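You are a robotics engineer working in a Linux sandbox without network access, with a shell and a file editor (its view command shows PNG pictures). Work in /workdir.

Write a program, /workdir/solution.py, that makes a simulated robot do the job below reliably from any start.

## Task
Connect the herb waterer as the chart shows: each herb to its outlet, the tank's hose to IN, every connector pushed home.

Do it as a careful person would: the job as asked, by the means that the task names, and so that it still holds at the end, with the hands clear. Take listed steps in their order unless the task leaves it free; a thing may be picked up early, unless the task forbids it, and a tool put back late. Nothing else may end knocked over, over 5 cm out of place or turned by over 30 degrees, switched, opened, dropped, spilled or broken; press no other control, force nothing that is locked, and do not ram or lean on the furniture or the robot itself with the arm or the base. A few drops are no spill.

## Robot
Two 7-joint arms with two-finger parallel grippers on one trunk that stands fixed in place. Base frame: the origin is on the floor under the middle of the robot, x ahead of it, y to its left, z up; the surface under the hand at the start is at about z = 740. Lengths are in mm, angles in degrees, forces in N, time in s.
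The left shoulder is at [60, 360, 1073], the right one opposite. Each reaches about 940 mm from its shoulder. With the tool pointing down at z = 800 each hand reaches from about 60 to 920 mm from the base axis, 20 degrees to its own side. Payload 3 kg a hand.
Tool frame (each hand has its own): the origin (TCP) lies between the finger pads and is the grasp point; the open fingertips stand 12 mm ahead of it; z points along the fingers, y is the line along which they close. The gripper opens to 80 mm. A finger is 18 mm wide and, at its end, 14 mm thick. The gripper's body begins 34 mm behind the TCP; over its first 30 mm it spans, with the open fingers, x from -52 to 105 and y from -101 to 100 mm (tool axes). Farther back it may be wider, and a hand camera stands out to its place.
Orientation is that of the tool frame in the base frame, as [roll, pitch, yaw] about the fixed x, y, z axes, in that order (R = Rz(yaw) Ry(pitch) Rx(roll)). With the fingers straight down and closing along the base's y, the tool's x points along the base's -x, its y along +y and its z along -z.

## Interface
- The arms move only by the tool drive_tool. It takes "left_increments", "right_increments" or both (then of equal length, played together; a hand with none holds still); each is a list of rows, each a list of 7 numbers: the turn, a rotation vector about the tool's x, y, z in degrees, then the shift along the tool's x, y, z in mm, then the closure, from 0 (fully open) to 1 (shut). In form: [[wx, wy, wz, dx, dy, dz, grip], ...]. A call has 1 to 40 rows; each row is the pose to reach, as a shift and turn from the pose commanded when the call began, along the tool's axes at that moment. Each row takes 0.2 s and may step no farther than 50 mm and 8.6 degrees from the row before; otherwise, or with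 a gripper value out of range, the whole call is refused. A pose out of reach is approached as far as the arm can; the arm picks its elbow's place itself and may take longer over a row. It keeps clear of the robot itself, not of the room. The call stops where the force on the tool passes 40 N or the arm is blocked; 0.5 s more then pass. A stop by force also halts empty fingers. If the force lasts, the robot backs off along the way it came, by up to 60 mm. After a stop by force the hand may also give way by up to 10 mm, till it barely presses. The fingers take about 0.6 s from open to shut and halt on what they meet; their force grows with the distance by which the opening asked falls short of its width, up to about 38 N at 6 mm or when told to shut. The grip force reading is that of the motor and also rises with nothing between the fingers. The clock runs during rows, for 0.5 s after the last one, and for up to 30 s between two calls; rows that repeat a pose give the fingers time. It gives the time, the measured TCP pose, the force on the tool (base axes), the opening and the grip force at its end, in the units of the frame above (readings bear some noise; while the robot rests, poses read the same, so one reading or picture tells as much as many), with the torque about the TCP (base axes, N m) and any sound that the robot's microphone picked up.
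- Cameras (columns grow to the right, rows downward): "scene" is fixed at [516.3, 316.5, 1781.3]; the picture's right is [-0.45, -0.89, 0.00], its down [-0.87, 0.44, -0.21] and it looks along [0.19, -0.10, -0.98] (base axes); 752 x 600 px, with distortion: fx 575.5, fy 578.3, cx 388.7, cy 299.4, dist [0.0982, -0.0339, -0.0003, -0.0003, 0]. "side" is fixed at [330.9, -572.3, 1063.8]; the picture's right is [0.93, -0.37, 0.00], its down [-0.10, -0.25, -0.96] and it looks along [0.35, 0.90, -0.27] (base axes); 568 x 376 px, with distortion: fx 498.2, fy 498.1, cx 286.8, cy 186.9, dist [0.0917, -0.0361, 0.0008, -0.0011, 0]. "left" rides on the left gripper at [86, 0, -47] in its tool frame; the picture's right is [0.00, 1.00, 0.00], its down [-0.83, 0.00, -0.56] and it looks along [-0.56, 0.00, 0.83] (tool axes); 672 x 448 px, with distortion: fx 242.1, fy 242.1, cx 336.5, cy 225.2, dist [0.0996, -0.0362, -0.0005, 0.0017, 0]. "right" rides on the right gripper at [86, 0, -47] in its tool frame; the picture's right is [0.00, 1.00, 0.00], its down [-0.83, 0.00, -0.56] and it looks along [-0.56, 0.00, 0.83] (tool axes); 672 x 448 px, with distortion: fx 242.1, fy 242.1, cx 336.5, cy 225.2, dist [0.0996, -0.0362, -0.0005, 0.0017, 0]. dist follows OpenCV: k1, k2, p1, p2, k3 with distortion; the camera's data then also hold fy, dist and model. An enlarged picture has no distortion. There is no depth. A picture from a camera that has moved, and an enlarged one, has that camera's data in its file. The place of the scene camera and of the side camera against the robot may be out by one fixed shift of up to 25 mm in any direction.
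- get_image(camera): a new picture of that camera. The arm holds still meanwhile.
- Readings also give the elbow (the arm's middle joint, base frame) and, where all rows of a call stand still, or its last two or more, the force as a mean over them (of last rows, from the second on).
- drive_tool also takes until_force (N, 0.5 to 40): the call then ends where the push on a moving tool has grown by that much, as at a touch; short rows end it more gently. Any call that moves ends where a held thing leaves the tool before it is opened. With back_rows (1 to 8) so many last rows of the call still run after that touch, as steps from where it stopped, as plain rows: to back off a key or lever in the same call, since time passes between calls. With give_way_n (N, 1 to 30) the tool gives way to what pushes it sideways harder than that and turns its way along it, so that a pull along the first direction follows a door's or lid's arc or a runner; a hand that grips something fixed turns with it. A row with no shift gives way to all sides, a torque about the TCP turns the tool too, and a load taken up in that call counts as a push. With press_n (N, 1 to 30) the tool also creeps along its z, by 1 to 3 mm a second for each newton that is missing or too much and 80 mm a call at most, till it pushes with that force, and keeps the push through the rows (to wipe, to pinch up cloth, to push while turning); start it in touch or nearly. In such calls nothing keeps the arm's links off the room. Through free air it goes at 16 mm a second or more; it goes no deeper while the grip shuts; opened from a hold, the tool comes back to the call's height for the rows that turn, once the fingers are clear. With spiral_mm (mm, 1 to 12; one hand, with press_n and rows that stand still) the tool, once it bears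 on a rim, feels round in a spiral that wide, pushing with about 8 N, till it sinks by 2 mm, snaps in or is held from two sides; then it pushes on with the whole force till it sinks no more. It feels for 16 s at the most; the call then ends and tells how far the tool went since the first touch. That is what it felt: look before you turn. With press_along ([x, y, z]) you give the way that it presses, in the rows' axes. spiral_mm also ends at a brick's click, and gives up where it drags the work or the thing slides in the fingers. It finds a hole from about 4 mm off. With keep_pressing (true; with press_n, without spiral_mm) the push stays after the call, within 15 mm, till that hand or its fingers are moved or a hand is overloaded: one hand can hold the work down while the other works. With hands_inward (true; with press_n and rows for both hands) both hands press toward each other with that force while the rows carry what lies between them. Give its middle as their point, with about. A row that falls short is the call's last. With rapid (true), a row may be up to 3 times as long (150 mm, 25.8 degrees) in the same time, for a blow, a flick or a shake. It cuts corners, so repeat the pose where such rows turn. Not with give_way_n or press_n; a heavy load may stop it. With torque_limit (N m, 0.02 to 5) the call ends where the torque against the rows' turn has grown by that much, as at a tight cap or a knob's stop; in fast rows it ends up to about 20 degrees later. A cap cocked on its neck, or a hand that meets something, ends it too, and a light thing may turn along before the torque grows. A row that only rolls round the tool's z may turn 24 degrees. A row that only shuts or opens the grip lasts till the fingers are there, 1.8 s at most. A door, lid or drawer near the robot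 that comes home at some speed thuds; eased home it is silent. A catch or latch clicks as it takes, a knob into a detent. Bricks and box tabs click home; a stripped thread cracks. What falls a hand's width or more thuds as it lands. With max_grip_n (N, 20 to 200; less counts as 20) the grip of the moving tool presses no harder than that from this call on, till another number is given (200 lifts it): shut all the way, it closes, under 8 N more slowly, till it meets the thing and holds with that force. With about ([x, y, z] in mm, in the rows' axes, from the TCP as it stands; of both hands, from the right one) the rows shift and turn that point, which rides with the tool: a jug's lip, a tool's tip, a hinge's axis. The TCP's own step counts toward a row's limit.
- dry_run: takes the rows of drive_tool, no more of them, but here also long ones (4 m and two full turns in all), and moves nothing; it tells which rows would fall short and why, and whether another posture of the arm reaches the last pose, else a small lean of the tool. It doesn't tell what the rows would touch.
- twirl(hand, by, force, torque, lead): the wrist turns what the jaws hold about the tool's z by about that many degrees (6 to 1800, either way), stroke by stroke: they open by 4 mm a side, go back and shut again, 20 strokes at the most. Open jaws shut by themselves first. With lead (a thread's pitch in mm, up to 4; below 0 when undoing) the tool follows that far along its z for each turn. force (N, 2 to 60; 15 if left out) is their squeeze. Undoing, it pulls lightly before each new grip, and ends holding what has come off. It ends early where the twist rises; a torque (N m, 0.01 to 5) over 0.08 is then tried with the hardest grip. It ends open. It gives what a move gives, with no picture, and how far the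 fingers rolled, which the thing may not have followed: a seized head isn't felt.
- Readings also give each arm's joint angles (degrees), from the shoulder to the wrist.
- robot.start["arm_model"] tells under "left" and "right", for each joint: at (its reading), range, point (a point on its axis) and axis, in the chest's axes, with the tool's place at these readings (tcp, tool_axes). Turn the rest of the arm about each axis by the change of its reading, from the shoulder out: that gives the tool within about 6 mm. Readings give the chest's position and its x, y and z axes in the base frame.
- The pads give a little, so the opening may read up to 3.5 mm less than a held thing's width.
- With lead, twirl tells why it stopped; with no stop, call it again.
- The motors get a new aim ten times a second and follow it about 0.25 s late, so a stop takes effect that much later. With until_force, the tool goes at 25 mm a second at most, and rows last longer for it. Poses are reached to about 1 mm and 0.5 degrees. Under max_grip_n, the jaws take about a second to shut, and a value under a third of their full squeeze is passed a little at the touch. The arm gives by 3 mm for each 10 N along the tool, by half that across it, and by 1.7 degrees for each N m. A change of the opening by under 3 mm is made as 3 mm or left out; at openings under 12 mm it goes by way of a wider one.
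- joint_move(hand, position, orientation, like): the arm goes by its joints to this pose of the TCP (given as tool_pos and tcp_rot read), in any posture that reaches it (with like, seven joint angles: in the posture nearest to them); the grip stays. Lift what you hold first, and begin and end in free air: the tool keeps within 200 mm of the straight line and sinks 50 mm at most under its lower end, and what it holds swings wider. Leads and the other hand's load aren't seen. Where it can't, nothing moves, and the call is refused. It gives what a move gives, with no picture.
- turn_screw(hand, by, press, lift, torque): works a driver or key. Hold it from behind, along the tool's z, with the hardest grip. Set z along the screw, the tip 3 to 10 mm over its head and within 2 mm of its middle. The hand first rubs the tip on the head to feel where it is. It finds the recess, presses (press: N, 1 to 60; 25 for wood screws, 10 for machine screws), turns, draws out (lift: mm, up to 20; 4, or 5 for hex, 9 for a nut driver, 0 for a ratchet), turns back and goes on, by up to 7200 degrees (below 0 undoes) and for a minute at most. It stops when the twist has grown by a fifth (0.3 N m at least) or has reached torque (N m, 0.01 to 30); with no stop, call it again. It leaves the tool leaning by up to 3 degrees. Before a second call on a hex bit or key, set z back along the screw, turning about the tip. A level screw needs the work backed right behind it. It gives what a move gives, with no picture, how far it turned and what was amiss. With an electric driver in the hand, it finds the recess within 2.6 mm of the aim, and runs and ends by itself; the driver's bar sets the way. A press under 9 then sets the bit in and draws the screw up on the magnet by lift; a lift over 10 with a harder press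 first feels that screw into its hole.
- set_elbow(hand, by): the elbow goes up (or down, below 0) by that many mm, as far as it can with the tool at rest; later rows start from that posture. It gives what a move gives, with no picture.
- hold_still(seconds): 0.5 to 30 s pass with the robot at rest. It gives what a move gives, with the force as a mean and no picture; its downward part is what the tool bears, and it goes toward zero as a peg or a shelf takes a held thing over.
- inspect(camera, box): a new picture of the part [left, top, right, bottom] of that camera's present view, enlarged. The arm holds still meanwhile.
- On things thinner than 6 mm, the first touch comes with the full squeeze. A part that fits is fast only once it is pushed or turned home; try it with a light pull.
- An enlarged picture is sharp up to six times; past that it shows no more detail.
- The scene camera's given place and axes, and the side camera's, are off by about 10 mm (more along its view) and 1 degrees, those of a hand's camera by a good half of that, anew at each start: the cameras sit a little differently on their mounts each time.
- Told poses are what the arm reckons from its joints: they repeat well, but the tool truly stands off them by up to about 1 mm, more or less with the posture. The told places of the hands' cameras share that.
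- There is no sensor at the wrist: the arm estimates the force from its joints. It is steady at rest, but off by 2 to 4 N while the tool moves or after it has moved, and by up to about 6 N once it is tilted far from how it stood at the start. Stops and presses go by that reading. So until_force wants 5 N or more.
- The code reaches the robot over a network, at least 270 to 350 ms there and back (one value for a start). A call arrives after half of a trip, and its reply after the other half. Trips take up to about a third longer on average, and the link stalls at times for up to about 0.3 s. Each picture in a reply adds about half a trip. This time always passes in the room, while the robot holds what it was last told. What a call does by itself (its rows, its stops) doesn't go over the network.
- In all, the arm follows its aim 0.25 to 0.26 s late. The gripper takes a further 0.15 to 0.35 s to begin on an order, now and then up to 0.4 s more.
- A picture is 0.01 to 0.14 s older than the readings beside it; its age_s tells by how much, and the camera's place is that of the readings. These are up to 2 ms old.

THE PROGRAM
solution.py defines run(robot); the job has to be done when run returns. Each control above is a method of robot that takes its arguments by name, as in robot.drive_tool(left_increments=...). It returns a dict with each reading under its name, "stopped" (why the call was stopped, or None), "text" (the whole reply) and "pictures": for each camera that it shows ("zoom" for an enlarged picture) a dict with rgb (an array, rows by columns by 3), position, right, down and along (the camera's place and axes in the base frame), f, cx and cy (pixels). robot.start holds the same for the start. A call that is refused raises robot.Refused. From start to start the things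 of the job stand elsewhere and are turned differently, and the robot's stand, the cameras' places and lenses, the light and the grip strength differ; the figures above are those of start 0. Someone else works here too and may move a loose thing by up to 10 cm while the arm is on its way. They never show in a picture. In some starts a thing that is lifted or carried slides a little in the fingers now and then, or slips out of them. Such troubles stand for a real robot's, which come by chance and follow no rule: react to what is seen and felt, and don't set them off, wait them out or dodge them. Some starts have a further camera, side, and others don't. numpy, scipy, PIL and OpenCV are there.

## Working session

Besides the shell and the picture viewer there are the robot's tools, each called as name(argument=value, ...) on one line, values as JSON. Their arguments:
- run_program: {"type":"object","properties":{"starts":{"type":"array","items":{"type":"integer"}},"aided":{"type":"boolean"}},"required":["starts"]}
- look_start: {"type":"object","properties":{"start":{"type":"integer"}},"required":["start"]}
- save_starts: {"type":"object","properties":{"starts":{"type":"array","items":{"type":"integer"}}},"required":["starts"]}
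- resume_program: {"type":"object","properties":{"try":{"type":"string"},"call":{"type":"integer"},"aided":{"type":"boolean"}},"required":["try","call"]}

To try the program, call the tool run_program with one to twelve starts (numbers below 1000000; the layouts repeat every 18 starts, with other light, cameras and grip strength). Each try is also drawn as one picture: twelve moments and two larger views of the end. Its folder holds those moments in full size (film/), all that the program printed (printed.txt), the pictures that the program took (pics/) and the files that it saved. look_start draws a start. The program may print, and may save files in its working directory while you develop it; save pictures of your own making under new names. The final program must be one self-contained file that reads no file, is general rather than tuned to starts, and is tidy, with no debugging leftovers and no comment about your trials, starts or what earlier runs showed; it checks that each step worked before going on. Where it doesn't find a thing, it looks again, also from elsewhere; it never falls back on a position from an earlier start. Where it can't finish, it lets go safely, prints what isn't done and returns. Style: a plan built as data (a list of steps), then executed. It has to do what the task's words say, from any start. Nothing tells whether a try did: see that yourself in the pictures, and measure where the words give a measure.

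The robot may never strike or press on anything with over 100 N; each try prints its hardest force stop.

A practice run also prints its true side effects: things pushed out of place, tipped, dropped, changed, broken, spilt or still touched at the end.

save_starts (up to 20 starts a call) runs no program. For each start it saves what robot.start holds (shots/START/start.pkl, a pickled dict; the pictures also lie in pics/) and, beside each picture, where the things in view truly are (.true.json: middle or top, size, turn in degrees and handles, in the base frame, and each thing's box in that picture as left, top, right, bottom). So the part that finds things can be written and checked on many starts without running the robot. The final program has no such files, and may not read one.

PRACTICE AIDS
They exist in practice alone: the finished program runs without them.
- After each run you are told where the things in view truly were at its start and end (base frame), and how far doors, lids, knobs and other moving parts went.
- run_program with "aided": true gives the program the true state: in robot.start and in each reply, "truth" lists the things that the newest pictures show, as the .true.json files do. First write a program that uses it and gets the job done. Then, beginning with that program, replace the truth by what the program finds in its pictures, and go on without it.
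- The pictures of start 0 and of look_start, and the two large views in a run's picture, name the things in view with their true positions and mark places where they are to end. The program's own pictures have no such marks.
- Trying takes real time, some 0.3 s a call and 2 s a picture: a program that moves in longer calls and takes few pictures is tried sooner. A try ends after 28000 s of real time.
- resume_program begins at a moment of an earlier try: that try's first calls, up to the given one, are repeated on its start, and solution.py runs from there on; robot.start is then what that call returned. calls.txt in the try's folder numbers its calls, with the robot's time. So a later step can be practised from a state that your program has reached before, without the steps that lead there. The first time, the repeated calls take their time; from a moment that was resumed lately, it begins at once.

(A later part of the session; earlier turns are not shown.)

View /workdir/tmp/a.png

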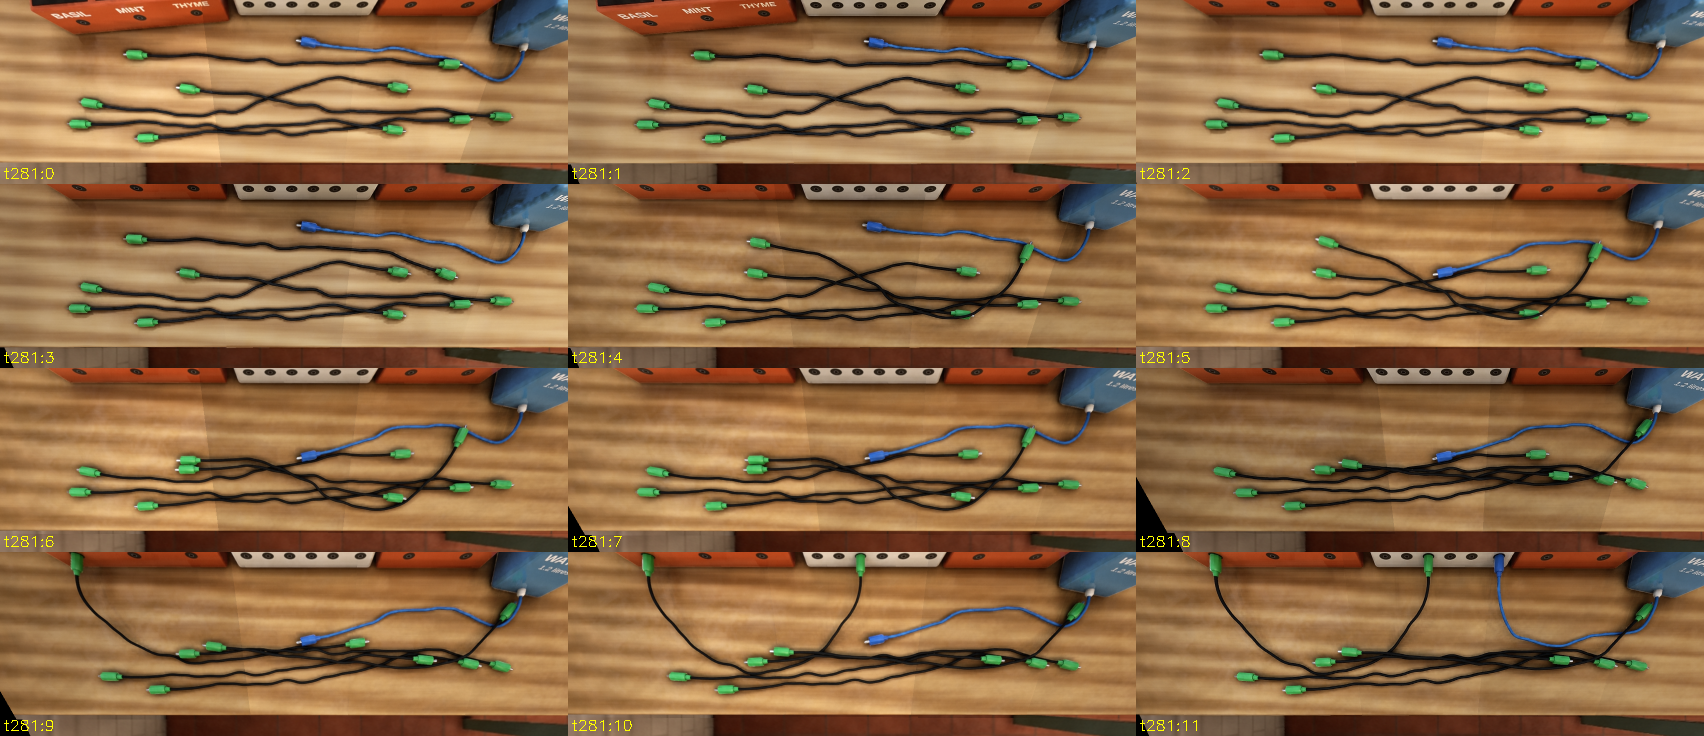

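```bash
cd /workdir && wc -l src/*.py && cat final.sh build.sh && grep -n "def " src/p6_skills.py src/p7_plan.py
```

```text
    21 src/dev_head.py
    84 src/dev_tail.py
   356 src/p1_base.py
   179 src/p2_row.py
    97 src/p3_chart.py
   168 src/p4_conn.py
   121 src/p5_survey.py
   184 src/p5_trace.py
   795 src/p6_skills.py
   245 src/p7_plan.py
  2250 total
#!/bin/sh
cat src/p*.py | grep -v '^ *note(' > final.py
python -c "import ast;ast.parse(open('final.py').read())"
grep -n "note(" final.py
awk 'length > 120 {print FILENAME":"FNR": "length}' final.py
wc -l final.py
cd /workdir; cat src/p*.py src/dev_tail.py > solution.py; python -c "import ast;ast.parse(open('solution.py').read())"; python -m pyflakes solution.py 2>/dev/null
src/p6_skills.py:31:def finger_prints(pose, inner, outer):
src/p6_skills.py:37:def gap_to(connector, points):
src/p6_skills.py:57:    def pose(self, connector=None):
src/p6_skills.py:64:    def holds(self):
src/p6_skills.py:68:    def check(self):
src/p6_skills.py:81:    def of(cls, connector, pose):
src/p6_skills.py:84:    def connector(self, pose):
src/p6_skills.py:87:    def pose_for(self, connector):
src/p6_skills.py:96:    def __init__(self, robot):
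src/p6_skills.py:115:    def rise(self, arm):
src/p6_skills.py:121:    def park(self, arm):
src/p6_skills.py:127:    def use(self, arm):
src/p6_skills.py:135:    def fly(self, arm, pose, flipped=False):
src/p6_skills.py:142:    def hand_is_clear(self, pose, margin=5.0):
src/p6_skills.py:156:    def views_of_front(self, arm, row, shift):
src/p6_skills.py:169:    def find_sockets(self):
src/p6_skills.py:187:    def read_chart(self):
src/p6_skills.py:206:    def overlook(self, attempt=0):
src/p6_skills.py:216:    def survey(self, open_sockets, attempt):
src/p6_skills.py:226:    def follow_boxes(self, views):
src/p6_skills.py:246:    def place_box(self, box, places):
src/p6_skills.py:252:    def free_sockets(self, box):
src/p6_skills.py:255:    def box_of(self, socket):
src/p6_skills.py:258:    def home_of(self, socket, colour):
src/p6_skills.py:266:    def arms_for(self, pose):
src/p6_skills.py:270:    def has_room(self, grip, survey):
src/p6_skills.py:284:    def workable(self, grips, survey):
src/p6_skills.py:291:    def direct_grip(self, connector, socket, survey):
src/p6_skills.py:297:    def tube_grips(self, connector, path):
src/p6_skills.py:304:    def any_grips(self, connector, survey):
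src/p6_skills.py:310:    def tube_of(self, connector):
src/p6_skills.py:313:    def loose_tubes(self, survey):
src/p6_skills.py:316:    def far_end(self, connector):
src/p6_skills.py:321:    def path_of(self, connector, survey):
src/p6_skills.py:326:    def free_place(self, grip, survey, socket, least):
src/p6_skills.py:359:    def rake_start(self, connector, survey):
src/p6_skills.py:376:    def best_slide(self, connectors, survey):
src/p6_skills.py:402:    def take(self, grip):
src/p6_skills.py:432:    def tow(self, grip, *poses):
src/p6_skills.py:449:    def carry(self, grip, pose):
src/p6_skills.py:466:    def sight(self, grip, held, socket):
src/p6_skills.py:487:    def check_hold(grip, held):
src/p6_skills.py:499:    def push(arm, pose, axis, force):
src/p6_skills.py:506:    def plug(self, grip, socket):
src/p6_skills.py:532:    def draw_back(arm, home):
src/p6_skills.py:539:    def release(arm, home):
src/p6_skills.py:544:    def gap_at(self, arm, home):
src/p6_skills.py:560:    def seat(self, socket):
src/p6_skills.py:602:    def let_go(self, arm, came_from=None):
src/p6_skills.py:613:    def lift_off(self, arm, came_from):
src/p6_skills.py:619:    def rake(self, connector, arm, start):
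src/p6_skills.py:633:    def slide(self, arm, start, way):
src/p6_skills.py:644:    def relay(self, grip, new):
src/p6_skills.py:654:    def move_aside(self, connector, grips, survey, socket=None, least=20.0):
src/p6_skills.py:665:    def pull_out(self, connector, socket, survey):
src/p6_skills.py:683:    def make_ready(self, connector, socket, survey):
src/p6_skills.py:706:    def push_box_back(self):
src/p6_skills.py:725:    def shove(self, socket, yaw, distance):
src/p6_skills.py:739:    def line_up(self):
src/p6_skills.py:746:    def push_tank_back(self, survey):
src/p6_skills.py:764:    def haul_in(self, survey):
src/p6_skills.py:784:    def clear_edge(self, survey, chosen, boots):
src/p7_plan.py:22:    def is_given_up(self):
src/p7_plan.py:25:    def give_new_chance(self):
src/p7_plan.py:28:    def other_socket(self, socket):
src/p7_plan.py:31:    def is_plugged(self, worker):
src/p7_plan.py:34:    def boots(self, worker):
src/p7_plan.py:39:def make_plan(pairs, inlet):
src/p7_plan.py:52:    def __init__(self, worker, survey, plan):
src/p7_plan.py:58:    def flat(self, points):
src/p7_plan.py:62:    def loop_of(self, step):
src/p7_plan.py:72:    def beginning(self, step, tube):
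src/p7_plan.py:85:    def hindrance(self, step, tube, earlier):
src/p7_plan.py:102:    def sweeps(self, step, tube, other):
src/p7_plan.py:112:    def best(self, steps, tubes):
src/p7_plan.py:131:def pending(worker, plan):
src/p7_plan.py:137:def next_move(worker, survey, plan):
src/p7_plan.py:155:def look_round(worker, plan, attempt):
src/p7_plan.py:162:def advance(worker, survey, step, connector, socket):
src/p7_plan.py:181:def recover(worker, step, trouble):
src/p7_plan.py:189:def connect(worker, plan):
src/p7_plan.py:209:def is_home(worker, step):
src/p7_plan.py:221:def execute(worker, plan):
src/p7_plan.py:234:def run(robot):
```

```bash
cd /workdir && sed -n 1,400p src/p6_skills.py
```

```text
# ------------------------------------------------------------------ skills

# The hand leans back and grips a connector's rear, which keeps its motor out of the plants.
GRIP_TILT, GRIP_BACK = 28.0, 9.0
# Heights of the tool over the table: fingertips just over the table, or just over the tubes.
DEEP, HIGH = 15.7, 20.5
# The widest gap at which a connector counts as home.
FLUSH = 0.55
GRIP_OPENING, TUBE_OPENINGS = 22.0, (28.0, 15.0)
FINGER_WIDTH, FINGER_THICKNESS, FINGER_AHEAD = 18.0, 14.0, 12.0
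FLYING_HEIGHT, CARRY_HEIGHT, CARRY_OUT = 170.0, 80.0, 135.0
PLANT_HEIGHT, TANK_HEIGHT, TANK_WIDTH = 150.0, 130.0, 105.0
# How far the tank may stand out and leave the hand room at the socket beside it.
TANK_LEEWAY = 22.0
# The pull at which a tube counts as caught; a box slides at a little more.
CAUGHT = 8.0

# Where the table is surveyed from; the later places serve after a failure.
VIEWPOINTS = ((175, -10, 430), (190, -70, 420), (160, 50, 420))

# The places on the hand that come nearest to things, in the tool's frame.
CAMERA_POINTS = np.array([(x, y, z) for y in np.linspace(-24, 24, 7) for x, z in ((94, -45), (111, -66))], float)
HAND_POINTS = np.array(
    [(x, y, z) for y in np.linspace(-101, 101, 21) for x, z in ((-13, -34), (13, -34), (-18, -42), (18, -42))]
    + [(-52, y, z) for y in (-40, 0, 40) for z in (-43, -81)] + list(CAMERA_POINTS)
    + [(x, y, FINGER_AHEAD) for y in np.linspace(-24, 24, 5) for x in (-9, 9)], float)


def finger_prints(pose, inner, outer):
    """Points that cover the fingertips' way, from `inner` to `outer` on both sides of the tool."""
    return pose.to_base([(x, side * y, FINGER_AHEAD) for x in np.linspace(-0.55, 0.55, 10) * FINGER_WIDTH
                         for y in np.linspace(inner, outer, 10) for side in (-1, 1)])


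def gap_to(connector, points):
    """How far points are from a connector, seen from above."""
    offsets = (points - connector.position)[:, :2]
    along, across = offsets @ heading(connector.yaw)[:2], np.abs(offsets @ heading(connector.yaw + 90)[:2])
    return min(np.hypot(np.maximum(np.maximum(first - along, along - last), 0), np.maximum(across - half, 0)).min()
               for first, last, half in ((-FRONT, FRONT, HALF_WIDTH), (TAIL, FRONT + PIN_LENGTH, 3.0)))


@dataclass
class Grip:
    """How to take a connector: by its body, `back` behind its middle, or by its tube at a given pose."""
    connector: Connector
    rise: float
    back: float = GRIP_BACK
    tilt: float = GRIP_TILT
    turn: float = 0.0
    on_tube: Pose = None
    opening: float = GRIP_OPENING
    arm: Arm = None

    def pose(self, connector=None):
        """The hand's pose, for the connector where it lies or in another place."""
        if self.on_tube:
            return self.on_tube.shifted(connector.position - self.connector.position) if connector else self.on_tube
        connector = connector or self.connector
        return Pose(connector.point(-self.back) + (self.rise - HALF_WIDTH) * UP, connector.yaw + self.turn, self.tilt)

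    def holds(self):
        least, most = (2.0, 8.0) if self.on_tube else (12.0, 16.5)
        return least < self.arm.opening < most

    def check(self):
        if not self.holds():
            raise Trouble(f"the {self.arm.name} hand's opening of {self.arm.opening:.1f} mm shows a bad grip")


@dataclass
class Held:
    """A connector between the fingers: its middle in the tool's frame, and its pitch less the hand's tilt."""
    colour: str
    position: np.ndarray
    lean: float

    @classmethod
    def of(cls, connector, pose):
        return cls(connector.colour, pose.to_tool(connector.position), connector.pitch - pose.tilt)

    def connector(self, pose):
        return Connector(self.colour, pose.to_base(self.position), pose.yaw, pose.tilt + self.lean, pose.roll)

    def pose_for(self, connector):
        """The hand's pose that puts it there, as nearly as the hand's camera and motor allow."""
        pose = Pose(np.zeros(3), connector.yaw, float(np.clip(-self.lean, GRIP_TILT - 4, GRIP_TILT + 7)))
        return pose.shifted(connector.point(FRONT + PIN_LENGTH) - self.connector(pose).point(FRONT + PIN_LENGTH))


class Worker:
    """The robot, what it knows of the equipment, and its skills."""

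    def __init__(self, robot):
        link = Link(robot)
        self.arms = [Arm(link, name) for name in SIDE]
        self.active = None
        self.row = None
        self.boxes = []
        self.tank = np.zeros((0, 2))
        self.pushed_back = set()
        self.plugged = {}
        self.tubes = []
        self.unpaired = []
        self.failed_at = []
        self.raked_at = []
        self.slid_to = []
        self.pulled_out_for = []
        self.trail = []

    # Getting about.

    def rise(self, arm):
        """Raises a hand that is too low to swing."""
        safe = (self.row.table if self.row else NOMINAL_TABLE) + FLYING_HEIGHT
        if arm.pose.position[2] < safe - 40:
            arm.glide(arm.pose.at_height(safe))

    def park(self, arm):
        rest = Pose(np.array([350.0, arm.side * 430.0, 1080.0]))
        if not arm.is_at(rest, 6.0):
            self.rise(arm)
            arm.swing(rest)

    def use(self, arm):
        """Clears the way for an arm by parking the other."""
        for other in self.arms:
            if other is not arm:
                self.park(other)
        self.active = arm
        return arm

    def fly(self, arm, pose, flipped=False):
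        """Takes an empty hand to a pose, high over everything on the way."""
        self.rise(self.use(arm))
        arm.swing(pose.at_height(max(pose.position[2], self.row.table + FLYING_HEIGHT)), flipped)
        if not arm.is_at(pose, 6.0):
            arm.move(pose)

    def hand_is_clear(self, pose, margin=5.0):
        """Whether the hand keeps off the boxes, the tank, and the plugged connectors with their raised tubes."""
        out, along, height = (self.row.measure(pose.to_base(HAND_POINTS)) - [margin, 0.0, margin]).T
        tank_out, tank_left = self.tank.max(axis=0, initial=-np.inf)
        hits = (out < tank_out) & (height < TANK_HEIGHT) & (along < tank_left + 5 + margin)
        out, alongs = out - self.row.front_at(along), self.row.measure(self.row.sockets)[:, 1]
        hits |= (out < 0) & (height < PLANT_HEIGHT) & (along < alongs[0] + 55 + margin)
        low = (out < 70) & (height < np.interp(out, [40, 70], [SOCKET_HEIGHT + HALF_WIDTH, 25.0]))
        for socket in self.plugged:
            hits |= low & (np.abs(along - alongs[socket]) < 8 + margin)
        return not hits.any()

    # Finding things.

    def views_of_front(self, arm, row, shift):
        """Views of the sockets on an arm's side, from many directions."""
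        middle, far = (60, 230) if arm.side > 0 else (-190, -110)
        self.use(arm)
        for out, along, height, yaw, tilt, roll in (
                (130, 0, 170, 0, -20, 0), (140, 0, 150, 0, 0, 0), (130, -120 * arm.side, 130, 35 * arm.side, 10, 0),
                (130, 0, 140, 0, 10, 25), (130, 0, 140, 0, 10, -25), (100, 0, 100, 0, 20, 0),
                (130, 120 * arm.side, 130, -35 * arm.side, 10, 0),
                (130, 0.8 * far, 130, 0, 20, 0), (130, 1.25 * far, 130, 0, 20, 0)):
            along += middle + shift
            arm.swing(Pose(row.point(out + max(row.front_at(along), 0), along, height), row.yaw + yaw, tilt, roll))
            yield arm.look()

    def find_sockets(self):
        """Finds the row of sockets and calibrates both hand cameras on it."""
        for x, y, z, shift in ((400, 130, 1050, 0), (330, 60, 1080, 45), (450, 200, 1020, -45), (330, 200, 1050, 20)):
            left = self.use(self.arms[0])
            left.swing(Pose(np.array([x, y, z], float), 0.0, 10.0))
            views = [left.look_at(np.array([x + 250, y + aside, NOMINAL_TABLE + 40]), 2) for aside in (-300, 0, 300)]
            line = socket_chain([point for view in views for point in spot_sockets(view, NOMINAL_TABLE)])
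            if len(line) != SOCKET_COUNT:
                continue
            row = Row(line)
            fit = adjust_bundle(row, {arm.name: list(self.views_of_front(arm, row, shift)) for arm in self.arms})
            if fit:
                self.row, mounts = fit
                for arm in self.arms:
                    arm.mount = mounts[arm.name]
                return
        raise Trouble(f"the row of {SOCKET_COUNT} sockets was not found")

    def read_chart(self):
        """The sockets that the chart joins; they also tell which sockets share a box."""
        row, arm = self.row, self.arms[0]
        for out, along, height in ((150, 0, 340), (180, 40, 290), (130, -30, 370)):
            self.fly(arm, Pose(row.point(out, along, height), row.yaw, 42.0))
            chart = arm.look_at(row.point(-180, 0, 170), 2)
            labels = []
            for middle in row.sockets + 25 * UP:
                if not any(view.shows([middle + 55 * row.left, middle - 55 * row.left], 15.0).all() for view in labels):
                    labels.append(arm.look_at(middle - 65 * row.left, 2.5))
            try:
                pairs, inlet = read_chart(chart, labels, row)
            except Trouble:
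                continue
            pots = {pot for pot, _ in pairs}
            self.boxes = [list(box) for _, box in groupby(range(SOCKET_COUNT), key=lambda socket: socket in pots)]
            return pairs, inlet
        raise Trouble("the chart could not be read")

    def overlook(self, attempt=0):
        """Views of the whole table from above; they also tell where the boxes stand now."""
        row, arm = self.row, self.active
        pose = Pose(row.point(*VIEWPOINTS[attempt % len(VIEWPOINTS)]), row.yaw, -8.0)
        arm = arm if arm.posture_for(pose) else self.arms[arm is self.arms[0]]
        self.fly(arm, pose)
        views = [arm.look()] + [arm.look_at(row.point(135, along, 0), 2.6) for along in (-400, -135, 135, 400)]
        self.follow_boxes(views)
        return views

    def survey(self, open_sockets, attempt):
        """Maps the table and pairs the ends of the tubes that are meant for these sockets."""
        survey = Survey(self.overlook(attempt), self.row, self.plugged.values())
        ends = [*(self.plugged[socket] for socket in open_sockets if socket in self.plugged),
                *(each for each in survey.connectors if each.colour == "green")][:len(open_sockets) + 2]
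        self.tank = survey.tank
        self.tubes = find_tubes(survey, ends, len(open_sockets), self.tubes) if open_sockets else []
        self.unpaired = [end for end in ends if not self.tube_of(end)]
        return survey

    def follow_boxes(self, views):
        """Notices where a box has been moved, by its free sockets and its plugged connectors."""
        row = self.row
        discs = np.array([disc for view in views for disc in spot_sockets(view, row.table, range(-45, 46, 15))
                          if row.measure(disc)[0] > -15]).reshape(-1, 3)
        bodies = {colour: spot_bodies(views, row, colour) for colour in ("green", "blue")}
        marks, sightings = row.sockets.copy(), [discs] * SOCKET_COUNT
        for socket, connector in self.plugged.items():
            marks[socket], sightings[socket] = connector.position, bodies[connector.colour]
        for box in self.boxes:
            others = np.delete(marks, box, axis=0)
            own = [seen[np.linalg.norm(seen[:, None] - others, axis=2).min(axis=1) > 12]
                   for seen in (sightings[socket] for socket in box)]
            places = match_box(self.row.sockets[box], marks[box], own)
            if np.linalg.norm(places - self.row.sockets[box], axis=1).max() > 5.0:
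                note("moved", box, (places - self.row.sockets[box]).T[:2].ravel())
                self.place_box(box, places)
                self.row = Row(self.row.sockets)
                self.pushed_back -= set(box)

    def place_box(self, box, places):
        """Notes new places for a box's sockets, and so for the connectors in them."""
        self.row.sockets[box] = places
        for socket, connector in self.plugged.items():
            vars(connector).update(vars(self.home_of(socket, connector.colour)))

    def free_sockets(self, box):
        return [socket for socket in box if socket not in self.plugged]

    def box_of(self, socket):
        return next(box for box in self.boxes if socket in box)

    def home_of(self, socket, colour):
        """A connector as it sits in a socket."""
        box = self.box_of(socket)
        yaw = Row(self.row.sockets[box]).yaw if len(box) > 1 else self.row.yaw
        return Connector(colour, self.row.sockets[socket] - FRONT * heading(yaw), yaw)

    # Choosing how.

    def arms_for(self, pose):
        """The arms that reach a pose, the one that is more at ease there first."""
        return sorted((arm for arm in self.arms if arm.posture_for(pose)), key=lambda arm: arm.strain(pose))

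    def has_room(self, grip, survey):
        """Whether the hand can come down and shut there without meeting anything else."""
        pose, half = grip.pose(), TUBE_RADIUS if grip.on_tube else HALF_WIDTH
        outer = grip.opening / 2 + FINGER_THICKNESS
        prints, camera = finger_prints(pose, half + 2.5, outer), pose.to_base(CAMERA_POINTS)
        others = [other for other in survey.connectors if other is not grip.connector or grip.on_tube]
        low = np.vstack([prints, camera[camera[:, 2] < self.row.table + 2 * HALF_WIDTH + 0.5]])
        if any(gap_to(other, low) < 0.5 for other in others) or not self.hand_is_clear(pose):
            return False
        between = finger_prints(pose, 0.0, 4.0) * [1, 1, 0] + (self.row.table + 14) * UP
        if not grip.on_tube and survey.cords_at(between) > 10:
            return False
        return survey.cords_at(prints) <= 3 or (grip.rise == HIGH and not survey.is_crossed(grip.connector))

    def workable(self, grips, survey):
        """Those of the grips that there is room for, once for each arm that reaches them."""
        for grip in grips:
            place, apart = grip.pose().position, 25.0 if grip.on_tube else 6.0
            if all(np.linalg.norm(place - failed) > apart for failed in self.failed_at) and self.has_room(grip, survey):
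                yield from (replace(grip, arm=arm) for arm in self.arms_for(grip.pose()))

    def direct_grip(self, connector, socket, survey):
        """The best grip by a hand that can take the connector straight to the socket, or None."""
        home = self.home_of(socket, connector.colour)
        grips = self.workable([Grip(connector, DEEP), Grip(connector, HIGH, GRIP_BACK - 1.5)], survey)
        return next((grip for grip in grips if grip.arm.posture_for(grip.pose(home).shifted(5 * home.axis))), None)

    def tube_grips(self, connector, path):
        """The grips along these points of a connector's tube."""
        for (before, point, after), turn in product(zip(path, path[2:], path[4:]), (0, 180)):
            pose = Pose(point, bearing(before - after) + turn, 12.0).at_height(self.row.table + 14.4)
            for opening in TUBE_OPENINGS:
                yield Grip(connector, DEEP, on_tube=pose.shifted(-1.0 * heading(pose.yaw)), opening=opening)

    def any_grips(self, connector, survey):
        """The grips by which a connector can at least be moved: on its body, then on its tube."""
        grips = [Grip(connector, rise, back if turn == 0 else -back, 20.0, turn)
                 for back in (3.0, -4.0, 9.0, -11.0) for rise in (DEEP, HIGH) for turn in (0.0, 180.0)]
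        return self.workable([*grips, *self.tube_grips(connector, self.path_of(connector, survey)[2:90])], survey)

    def tube_of(self, connector):
        return next((tube for tube in self.tubes if connector in tube.ends), None)

    def loose_tubes(self, survey):
        return [tube for tube in self.tubes if all(end in survey.connectors for end in tube.ends)]

    def far_end(self, connector):
        """Where a connector's tube ends; for the hose, a place beside the tank."""
        tube = self.tube_of(connector)
        return tube.other_end(connector).point(TAIL) if tube else self.row.sockets[-1]

    def path_of(self, connector, survey):
        """The points of a connector's tube from its boot on."""
        tube = self.tube_of(connector)
        return tube.path_from(connector) if tube and len(tube.path) else first_stretch(survey, connector)

    def free_place(self, grip, survey, socket, least):
        """A place at least so far off, with room round it, where a gripped connector can be laid, and taken
        to its socket from, without pulling at a plug or bowing its tube over the table's edge."""
        row, old, tube = self.row, grip.connector, self.tube_of(grip.connector)
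        anchor = self.far_end(old)
        longest = max(np.linalg.norm(old.point(TAIL) - anchor),
                      TUBE_LENGTH + (70 if tube in self.loose_tubes(survey) else -70))
        others = sum((survey.silhouette(other) for other in survey.connectors if other is not old),
                     np.zeros(survey.cords.shape, np.uint8))
        room, open_table = (cv2.distanceTransform((busy == 0).astype(np.uint8), cv2.DIST_L2, 3)
                            for busy in (others, survey.cords))
        to_grip = (grip.pose().position - old.position) * [1, 1, 0]
        places, turns = [], [0] if grip.on_tube else [0, -25, 25]
        for out, along, turn in product(range(115, 216, 10), range(-450, 451, 10), turns):
            new = Connector(old.colour, row.point(out, along, HALF_WIDTH), old.yaw + turn)
            way = new.position - old.position
            pulls = way @ unit(to_grip) > max(np.linalg.norm(way) / 2, np.linalg.norm(to_grip) / 8)
            if np.linalg.norm(way) > least and (pulls or not grip.on_tube):
                pixels = survey.pixels([new.point(ahead) for ahead in (-12, 0, 12)])
                reach = reach_of(row, anchor, new.point(TAIL), TUBE_LENGTH + 10) if tube else 0.0
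                places.append((np.linalg.norm(way) / 5 + abs(turn) / 5 + 0.7 * max(reach - survey.edge + 45, 0)
                               + 0.4 * max(out - survey.edge + 85, 0) - min(sample(room, pixels).min(), 36)
                               - 0.5 * min(sample(open_table, pixels).min(), 12), new))
        for _, new in sorted(places, key=lambda place: place[0]):
            again = Grip(new, HIGH)
            takers = self.arms if socket is None else self.arms_for(again.pose(self.home_of(socket, old.colour)))
            if (np.linalg.norm(new.point(TAIL) - anchor) < longest
                    and grip.arm.posture_for(grip.pose(new)) and self.hand_is_clear(grip.pose(new))
                    and self.hand_is_clear(again.pose(), 12.0)
                    and any(arm.posture_for(again.pose().shifted(-20 * arm.side * row.left)) for arm in takers)):
                return new
        return None

    def rake_start(self, connector, survey):
        """An arm and a pose for its shut fingers between the boxes and a connector or its tube, or None.
        Where raking has not moved the connector, it is tried once more, farther along the tube."""
        row = self.row
        tried = [start for place, start in self.raked_at if np.linalg.norm(place - connector.position) < 8]
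        places = [(connector.point(-4), HALF_WIDTH, 19.5),
                  *((point, TUBE_RADIUS, 15.8) for point in self.path_of(connector, survey)[1:44])]
        places = [place for place in places if all(np.linalg.norm(place[0] - start) > 45 for start in tried)]
        for (place, half, height), tilt in product(places if len(tried) < 2 else [], (22.0, 28.0)):
            start = Pose(place + (half + 8) * row.inward, row.yaw, tilt).at_height(row.table + height)
            prints = finger_prints(start, 0.0, FINGER_THICKNESS)
            arms = self.arms_for(start)
            is_free = all(gap_to(each, prints) > 0.5 for each in survey.connectors)
            if arms and is_free and self.hand_is_clear(start, 2.0):
                return arms[0], start
        return None

    def best_slide(self, connectors, survey):
        """An arm, a pose for its shut fingertips on one of these connectors, and the way to slide that
        one, more or less lengthwise, so that it lies free; or None."""
        row, slides = self.row, []
        for connector, ahead, aside in product(connectors, (50, -50), (-20, 0, 20)):
            beside, tube = heading(connector.yaw + 90), self.tube_of(connector)
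            start = Pose(connector.position + aside / 5 * beside, row.yaw)
            start = start.at_height(row.table + 2 * HALF_WIDTH + FINGER_AHEAD)
            way = ahead * heading(connector.yaw) + aside * beside
            end, body = start.shifted(way), np.array([connector.point(along) + way for along in (TAIL, 0.0, FRONT)])
            arms = [arm for arm in self.arms_for(start) if arm.posture_for(end)]
            others = [other for other in survey.connectors if other is not connector]
            pulls = (ahead > 0 and tube not in self.loose_tubes(survey)
                     and np.linalg.norm(body[0] - self.far_end(connector)) > TUBE_LENGTH - 50)
            if arms and not pulls and self.hand_is_clear(start) and self.hand_is_clear(end):
                tips = finger_prints(start, 0.0, FINGER_THICKNESS)
                drawback = (abs(row.measure(end.position)[0] - 165) / 8
                            + survey.cords_at(finger_prints(end, 8.0, 24.0)) / 5
                            - min([25.0, *(gap_to(other, body) for other in others)])
                            + 20 * sum(gap_to(other, tips) == 0 for other in others)
                            + 20 * sum(np.linalg.norm(end.position - tried) < 15 for tried in self.slid_to))
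                slides.append((drawback, arms[0], start, way))
        return min(slides, key=lambda slide: slide[0])[1:] if slides else None

    # Handling.
```

```bash
cd /workdir && sed -n 400,800p src/p6_skills.py
```

```text
    # Handling.

    def take(self, grip):
        """Looks closely at a connector and grips it; gives it as it then lies."""
        arm, connector = grip.arm, grip.connector
        pose = arm.posture_for(grip.pose())
        arm.asked_opening = grip.opening
        self.failed_at.append(pose.position)
        self.fly(arm, pose.shifted(95 * UP))
        if not grip.on_tube:
            views = [arm.look_at(connector.position, 3)]
            arm.move(pose.shifted(40 * UP))
            views.append(arm.look_at(connector.position, 2.5))
            slack = [4, 4, 1, 8, 3, 10]
            connector, agreeing = fit_connector(connector, views, slack, 5.0)
            _, other_way = fit_connector(replace(connector, yaw=connector.yaw + 180), views, slack, 5.0)
            note("close", self.row.measure(connector.position), connector.yaw, connector.pitch, agreeing, other_way)
            if agreeing < max(0.45, other_way - 0.07):
                raise Trouble("the connector is not as it was seen")
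            aim = grip.pose(connector)
            pose = replace(aim, yaw=pose.yaw + wrap(aim.yaw - pose.yaw))
            pose = pose.at_height(max(pose.position[2] - 0.5, self.row.table + grip.rise))
        arm.settle(pose.shifted(18 * UP))
        highest = 2.0 + max(pose.position[2], self.row.table + (0.0 if grip.on_tube else HIGH))
        if arm.glide(pose, speed=30.0, until_force=12.0) and arm.pose.position[2] > highest:
            raise Trouble("the fingers came down on something")
        arm.set_opening(0.0)
        note("gripped", arm)
        grip.check()
        self.failed_at, self.trail = [], []
        return connector

    def tow(self, grip, *poses):
        """Moves what is gripped through poses, feeling for a pull. If that comes, it goes back the way it came."""
        arm = grip.arm
        for pose in poses:
            self.trail.append(arm.pose)
            for _ in range(2):
                stopped = arm.glide(pose, speed=100.0, until_force=CAUGHT)
                note("tow", arm, stopped and stopped[:60]) if stopped else None
                grip.check()
                if not stopped:
                    break
            if stopped or np.linalg.norm(arm.force) > CAUGHT + 1.0:
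                note("caught", arm)
                arm.glide(*self.trail[:0:-1], self.trail[0].shifted(2 * UP), speed=80.0)
                self.failed_at.append(self.trail[0].position)
                raise Trouble("the tube is caught")

    def carry(self, grip, pose):
        """Lifts a gripped connector and takes it to a pose, as near the boxes as the hand's body allows,
        so that its tube bows out no farther than it must."""
        arm, row = grip.arm, self.row
        start, goal = row.measure([arm.pose.position, pose.position])
        lead = np.clip(goal[1] - start[1], -50, 50) * (1.0 if start[0] < CARRY_OUT + 25 else 0.3)
        self.tow(grip, arm.pose.at_height(row.table + CARRY_HEIGHT))
        for out, detour in product(np.arange(CARRY_OUT, CARRY_OUT + 80, 15), (0, 1)):
            way = [replace(arm.pose, position=row.point(out, start[1] + lead, CARRY_HEIGHT)),
                   *[replace(pose, position=row.point(out, goal[1], CARRY_HEIGHT))] * detour,
                   pose.at_height(row.table + CARRY_HEIGHT)]
            if all(self.hand_is_clear(a.toward(b, part), 8.0)
                   for a, b in zip(way, way[1:]) for part in np.arange(0, 0.9, 0.1)):
                break
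        note("carry", out, detour)
        self.tow(grip, *way[:-1], pose)

    def sight(self, grip, held, socket):
        """Brings a connector before its socket and measures, from both sides, where the box stands now.
        While the tube hides the socket, it looks again from farther aside."""
        arm, home, box = grip.arm, self.home_of(socket, held.colour), self.box_of(socket)
        hover = held.pose_for(home).shifted(-40 * home.axis + 30 * UP)
        near_side = self.row.left * np.sign((arm.pose.position - hover.position) @ self.row.left)
        self.carry(grip, hover.shifted(32 * near_side))
        views = [arm.look_at(home.point(FRONT), 1.4)]
        farther = [hover.shifted(aside * near_side + 6 * UP) for aside in (-55, 55, 0)]
        for pose in (hover.shifted(-32 * near_side), *filter(self.hand_is_clear, farther)):
            self.tow(grip, pose)
            views.append(arm.look_at(home.point(FRONT), 1.4))
            places = follow_box(self.row, box, self.free_sockets(box), views)
            if places is not None:
                break
        else:
            raise Trouble("the socket is not in sight")
        self.place_box(box, places)
        note("box", self.row.sockets[socket] - home.point(FRONT), wrap(self.home_of(socket, "").yaw - home.yaw))

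    @staticmethod
    def check_hold(grip, held):
        """Looks how a connector is held now: its tube may have swung it between the fingers."""
        arm, guess = grip.arm, held.connector(grip.arm.pose)
        view = arm.look_at(guess.position, 3)
        connector, agreeing = fit_connector(guess, [view], [0.15, 1, 2, 0.5, 5, 1], root=root_of_tube(guess, view))
        note("held", connector.position - guess.position, wrap(connector.yaw - guess.yaw), connector.pitch, guess.pitch, agreeing)
        grip.check()
        if agreeing < 0.35 or abs(connector.pitch) > 22:
            raise Trouble("the connector has slipped in the fingers")
        return Held.of(connector, arm.pose)

    @staticmethod
    def push(arm, pose, axis, force):
        """Pushes along an axis to a pose and beyond, with this force at most; tells whether a snap was heard."""
        short = (pose.position - arm.pose.position) @ axis
        arm.shift(np.linspace(0, short + 24, 41)[1:, None] * axis, until_force=force)
        note("push", force, [l for l in arm.link.readings["text"].split("\n") if l.startswith("heard")], arm.pose.position - pose.position, arm.pose.tilt - pose.tilt, arm.force, arm.reading("moment"))
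        return "snap" in arm.link.readings["text"]

    def plug(self, grip, socket):
        """Takes a connector to a socket and pushes it in. Where the pin is seen to have missed, it aims anew."""
        arm, lying = grip.arm, self.take(grip)
        held = Held.of(lying, arm.pose)
        held = replace(held, position=held.position * [1, 0, 1])
        for _ in range(3):
            self.sight(grip, held, socket)
            held, home = self.check_hold(grip, held), self.home_of(socket, held.colour)
            pose = held.pose_for(home)
            arm.glide(pose.shifted(-18 * home.axis + 24 * UP), pose.shifted(-15 * home.axis), speed=60.0)
            if np.linalg.norm(arm.force) > 12.0:
                arm.glide(pose.shifted(-40 * home.axis + 40 * UP), speed=60.0)
                raise Trouble("something is in the hand's way before the socket")
            arm.settle(pose.shifted(-12 * home.axis))
            snapped = self.push(arm, pose, home.axis, 30.0)
            if not snapped:
                held = self.check_hold(grip, held)
            miss = held.connector(arm.pose).point(FRONT + PIN_LENGTH) - home.point(FRONT + PIN_LENGTH)
            note("miss", snapped, miss)
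            if snapped or (abs(miss[2]) < 3.0 and miss @ home.axis > 1.0 - PIN_LENGTH) or not self.draw_back(arm, home):
                self.plugged[socket] = home
                self.release(arm, home)
                return home
        raise Trouble("the pin does not go into the socket")

    @staticmethod
    def draw_back(arm, home):
        """Draws a connector back from its socket with a light pull, and tells whether it came."""
        arm.glide(arm.pose.shifted(-2 * home.axis))
        note("draw back", arm)
        return not arm.glide(arm.pose.shifted(-18 * home.axis), speed=15.0, until_force=6.0)

    @staticmethod
    def release(arm, home):
        """Lets go of a plugged connector."""
        arm.set_opening(GRIP_OPENING)
        arm.glide(arm.pose.shifted(25 * UP - 4 * home.axis), speed=50.0)

    def gap_at(self, arm, home):
        """Looks, if need be again from elsewhere, how far a plugged connector stands off its socket,
        and where that socket is now."""
        for back, height, tilt in ((45, 95, 10.0), (30, 125, 5.0)):
            pose = Pose(home.point(-back) + height * UP, home.yaw, tilt)
            if np.linalg.norm(arm.pose.position - pose.position) < 150:
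                arm.glide(arm.pose.at_height(max(arm.pose.position[2], home.position[2] + 60)), pose, speed=150.0)
            if not arm.is_at(pose, 6.0):
                self.park(arm)
                self.fly(arm, pose)
            found = gap_at_socket(arm.look_at(home.point(FRONT), 4), home)
            note("gap", found and found[0], found and found[1] - home.point(FRONT))
            if found:
                return found
        return None, None

    def seat(self, socket):
        """Makes sure that a plugged connector is home. One that is not hangs down a little, so it is
        gripped as it hangs, levelled and pushed again; if its pin is out, it is only taken away."""
        home, box = self.plugged[socket], self.box_of(socket)
        grip = Grip(home, DEEP - 1.0)
        grip.arm = arm = self.use(next((arm for arm in (self.active, *self.arms)
                                        if arm.posture_for(grip.pose().shifted(5 * home.axis))), self.active))
        arm.asked_opening = GRIP_OPENING
        for more_droop, force in ((0.0, 33.0), (1.0, 36.0), (-1.5, 38.0), (2.0, 38.0), (None, None)):
            gap, place = self.gap_at(arm, home)
            if gap is None:
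                break
            given_way = np.linalg.norm(place - home.point(FRONT))
            if given_way > 5.0:
                self.place_box(box, self.row.sockets[box] + place - self.row.sockets[socket])
            elif given_way > 2.0:
                home.position = place - FRONT * home.axis
            if gap < FLUSH:
                return
            if force is None:
                raise Trouble(f"the connector stays {gap:.1f} mm short of home")
            if given_way > 8.0 and gap < PIN_LENGTH:
                self.line_up()
                self.use(arm).asked_opening = GRIP_OPENING
                continue
            droop = more_droop + (np.clip(4.3 * gap, 3.0, 6.0) if gap < 3.0 else 3.0)
            face = home.point(FRONT - gap + 0.5)
            hanging = replace(home, position=face - FRONT * heading(home.yaw, droop), pitch=droop)
            start = replace(grip.pose(hanging), tilt=GRIP_TILT + droop)
            arm.move(start.shifted(30 * UP), speed=100.0)
            arm.glide(start, speed=30.0, until_force=12.0)
            arm.set_opening(0.0)
            note("regrip", arm)
            if gap > PIN_LENGTH + 1.5:
                break
            if grip.holds():
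                arm.glide(grip.pose().shifted((0.5 - gap) * home.axis))
                self.push(arm, grip.pose(), home.axis, force)
            self.release(arm, home)
        del self.plugged[socket]
        raise Trouble("the connector has not stayed in its socket")

    def let_go(self, arm, came_from=None):
        """Puts down whatever a hand may hold and raises it."""
        if 2.0 < arm.opening < 17.0 and arm.asked_opening == 0.0:
            out, along, height = self.row.measure(arm.pose.position)
            if height > 30:
                over_table = self.row.point(max(out, CARRY_OUT - 20), along, height)
                arm.glide(replace(arm.pose, position=over_table), speed=80.0)
                arm.glide(arm.pose.at_height(self.row.table + HIGH + 1.0), speed=60.0, until_force=12.0)
        arm.set_opening(max(GRIP_OPENING, arm.opening + 4.0))
        self.lift_off(arm, came_from or arm.pose)

    def lift_off(self, arm, came_from):
        """Raises an empty hand. It first goes back a little, for a tube that it has pushed clings to the fingers."""
        raised, way = arm.pose.shifted(20 * UP), (came_from.position - arm.pose.position) * [1, 1, 0]
        back = raised.shifted(way * 30 / max(np.linalg.norm(way), 30) + 5 * UP)
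        arm.glide(raised, back, back.at_height(max(back.position[2], self.row.table + 120)), speed=80.0)

    def rake(self, connector, arm, start):
        """Draws a connector that lies too near the boxes for the hand out toward the robot."""
        row = self.row
        stroke = np.clip(135 - row.measure(connector.position)[0], 25, 80) + 6
        self.raked_at.append((connector.position, start.position))
        arm.asked_opening = 0.0
        self.fly(arm, start.shifted(45 * UP))
        if arm.glide(start, speed=30.0, until_force=10.0) and arm.pose.position[2] > start.position[2] + 8.0:
            raise Trouble("the fingers came down on something")
        if arm.glide(arm.pose.shifted(-stroke * row.inward), speed=50.0, until_force=8.0):
            note("rake stopped", arm)
            arm.glide(arm.pose.toward(start.at_height(arm.pose.position[2]), 0.4), speed=50.0)
        self.lift_off(arm, start)

    def slide(self, arm, start, way):
        """Slides a connector over the table under the shut fingertips."""
        self.slid_to.append(start.position + way)
        arm.asked_opening = 0.0
        self.fly(arm, start.shifted(30 * UP))
        arm.settle(start.shifted(8 * UP))
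        arm.glide(start.shifted(-5 * UP), speed=15.0, until_force=7.0)
        arm.shift(np.r_[0, 0, 0, np.linspace(0, 1, 8)][:, None] * way, press_n=7.0)
        note("slid", arm)
        self.lift_off(arm, start)

    def relay(self, grip, new):
        """Lays a connector in a new place."""
        arm = grip.arm
        self.take(grip)
        pose = replace(grip.pose(new), yaw=arm.pose.yaw + wrap(new.yaw - grip.connector.yaw))
        lift = (10.0 if grip.on_tube else 25.0) * UP
        self.tow(grip, arm.pose.shifted(lift), pose.shifted(lift))
        arm.glide(pose.shifted(2.0 * UP), speed=30.0, until_force=12.0)
        self.let_go(arm, grip.pose())

    def move_aside(self, connector, grips, survey, socket=None, least=20.0):
        """Lays a connector in a free place, if one of the grips allows that, and tells whether it did."""
        for grip in islice(grips, 6):
            new = self.free_place(grip, survey, socket, least)
            if new:
                note("relay", socket, grip.arm.name, grip.rise, grip.back, grip.turn, bool(grip.on_tube), self.row.measure(grip.pose().position), self.row.measure(new.position), new.yaw)
                self.relay(grip, new)
                vars(connector).update(vars(new))
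                return True
        return False

    def pull_out(self, connector, socket, survey):
        """Pulls a connector out by its tube if the plugged hose lies over it, or would be hooked by it on
        its way to the socket; tells whether it did."""
        inlets = [place for place, each in self.plugged.items() if each.colour == "blue"]
        if not inlets or self.pulled_out_for.count(socket) >= 2:
            return False
        path = self.path_of(connector, survey)
        body = [connector.point(along) + HALF_WIDTH * UP for along in np.linspace(FRONT, TAIL, 10)]
        points = np.vstack([body, path[:50 if socket < inlets[0] else 0]])
        under = np.flatnonzero(sample(survey.blue.astype(np.float32), survey.pixels(points)) > 0.5)
        if not len(under):
            return False
        self.pulled_out_for.append(socket)
        grips = self.tube_grips(connector, path[max(under[-1] - len(body), 0) + 4:][:40])
        least = np.linalg.norm(points[under[-1]] - connector.point(FRONT + PIN_LENGTH)) + 40
        note("pull out", under, least)
        return self.move_aside(connector, self.workable(grips, survey), survey, socket, least)

    def make_ready(self, connector, socket, survey):
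        """Moves a connector that cannot be plugged in as it lies, or else the neighbour that hems it in."""
        beside_boxes = abs(connector.axis @ self.row.left) > 0.6 and self.row.measure(connector.position)[0] < 160
        if beside_boxes and not self.hand_is_clear(Grip(connector, HIGH).pose(), 7.0):
            start = self.rake_start(connector, survey)
            if start:
                note("rake", self.row.measure(start[1].position), start[0].name)
                self.rake(connector, *start)
                return
        body = np.array([connector.point(along) for along in (TAIL, 0.0, FRONT)])
        near = [each for each in survey.connectors if gap_to(each, body) < 30]
        for each in sorted(near, key=lambda each: gap_to(each, body)):
            if self.move_aside(each, self.any_grips(each, survey), survey, socket if each is connector else None):
                return
        self.failed_at, self.raked_at = [], []
        slide = self.best_slide(near, survey)
        if not slide:
            raise Trouble("there is no room to take the connector")
        note("slide", slide[0].name, self.row.measure(slide[1].position), slide[2])
        self.slide(*slide)

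    # Chores: each tells whether it found something to do.

    def push_box_back(self):
        """Pushes a box that stands out of line against the batten behind, so that it won't give way to a plug:
        at its middle, or at its outer end if it stands askew or is too heavy for that."""
        row = self.row
        outs = row.measure(row.sockets)[:, 0]
        for box in self.boxes:
            free, middle = self.free_sockets(box), row.sockets[box].mean(axis=0)
            if outs[box].max() < 4.0 or not free:
                continue
            askew = wrap(self.home_of(box[0], None).yaw - row.yaw)
            inner = min(free, key=lambda each: np.linalg.norm(row.sockets[each] - middle))
            for socket in [inner] * (abs(askew) < 6) + [max(free, key=outs.item)]:
                if socket not in self.pushed_back and (outs[socket] > 8.0 or self.pushed_back.isdisjoint(box)):
                    note("push back", box, socket, outs[box], askew)
                    self.pushed_back.add(socket)
                    self.shove(socket, row.yaw + askew - np.clip(askew, -7, 7), min(outs[socket], 45.0))
                    return True
        return False

    def shove(self, socket, yaw, distance):
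        """Pushes a box along a bearing, with the shut fingertips on one of its free sockets."""
        way = heading(yaw)
        touch = Pose(self.row.sockets[socket] - 14 * way + 4 * UP, yaw, 33.0)
        arm = next(iter(self.arms_for(touch.shifted(40 * way))), self.arms[0])
        arm.asked_opening = 0.0
        self.fly(arm, replace(touch, tilt=20.0).shifted(-25 * way + 40 * UP))
        arm.glide(touch.shifted(-10 * way), speed=80.0)
        for _ in range(3):
            self.push(arm, touch.shifted(distance * way), way, 33.0)
            if (arm.pose.position - touch.position) @ way > distance - 5.0:
                break
        arm.glide(replace(arm.pose, tilt=25.0).shifted(-20 * way + 10 * UP), speed=60.0)

    def line_up(self):
        """Looks where the boxes stand, and pushes those back that are out of line."""
        for _ in range(4):
            self.overlook()
            if not self.push_box_back():
                break

    def push_tank_back(self, survey):
        """Pushes the tank back, once and not far, if it leaves the hand no room at the socket beside it."""
        row, arm = self.row, self.arms[1]
        outs, alongs = survey.tank.T
        left = alongs.max(initial=-np.inf)
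        excess = outs[alongs > left - 40].max(initial=0.0) - TANK_LEEWAY
        if excess <= 0 or "tank" in self.pushed_back or len(row.sockets) - 1 in self.plugged:
            return False
        self.pushed_back.add("tank")
        touch = Pose(row.point(outs[alongs > left - 70].max() + 15, left - TANK_WIDTH / 2, 45), row.yaw, 39.0)
        arm.asked_opening = 0.0
        self.fly(arm, touch.shifted(-40 * row.inward + 50 * UP), flipped=touch.position[0] < 600)
        arm.glide(touch.shifted(-12 * row.inward), speed=60.0)
        arm.glide(touch.shifted(min(excess + 6, 42) * row.inward), speed=20.0, until_force=25.0)
        note("tank", excess, arm)
        arm.glide(arm.pose.shifted(-40 * row.inward + 20 * UP), speed=60.0)
        return True

    def haul_in(self, survey):
        """Draws in a tube whose connector hangs over the table's edge, by swinging it round its other end."""
        row, path = self.row, hanging_tube(survey, self.unpaired)
        for grip in self.workable(self.tube_grips(None, path[:-16]), survey) if path is not None else ():
            start, pivot = grip.arm.posture_for(grip.pose()).at_height(row.table + 35), path[-10]
            for turn in sorted(range(-100, 101, 10), key=abs):
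                arc = [replace(start, yaw=start.yaw + angle, position=pivot + Rotation.from_euler(
                    "z", angle, degrees=True).apply(start.position - pivot)) for angle in np.linspace(0, turn, 5)]
                out, along, _ = row.measure(arc[-1].position)
                ends_as = grip.arm.posture_for(arc[-1])
                in_reach = ends_as and abs(ends_as.yaw - arc[-1].yaw) < 1
                if out < CARRY_OUT and abs(along) < 430 and in_reach and self.hand_is_clear(arc[-1]):
                    note("haul", grip.arm.name, row.measure([pivot, start.position, arc[-1].position]).ravel(), start.yaw, turn)
                    self.take(grip)
                    grip.arm.glide(*arc, speed=70.0)
                    note("hauled", grip.arm)
                    self.let_go(grip.arm, arc[-2])
                    return True
        return False

    def clear_edge(self, survey, chosen, boots):
        """Draws in a loose tube whose middle is over the table's edge, or an end that the tube with the
        chosen connector could sweep off as it comes to lie between these boots."""
        safe = survey.edge - (60 if reach_of(self.row, *boots) > survey.edge - 40 else 25)
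        for tube in self.loose_tubes(survey):
            reach = (self.row.measure(tube.points)[:, 0].max() if len(tube.path)
                     else reach_of(self.row, *(end.point(TAIL) for end in tube.ends)))
            for end in sorted(tube.ends, key=lambda end: abs(self.row.measure(end.position)[1])):
                if reach > survey.edge - 3 or (chosen not in tube.ends and self.row.measure(end.position)[0] > safe):
                    if self.move_aside(end, (grip for grip in self.any_grips(end, survey) if not grip.on_tube), survey):
                        return True
        return False
```

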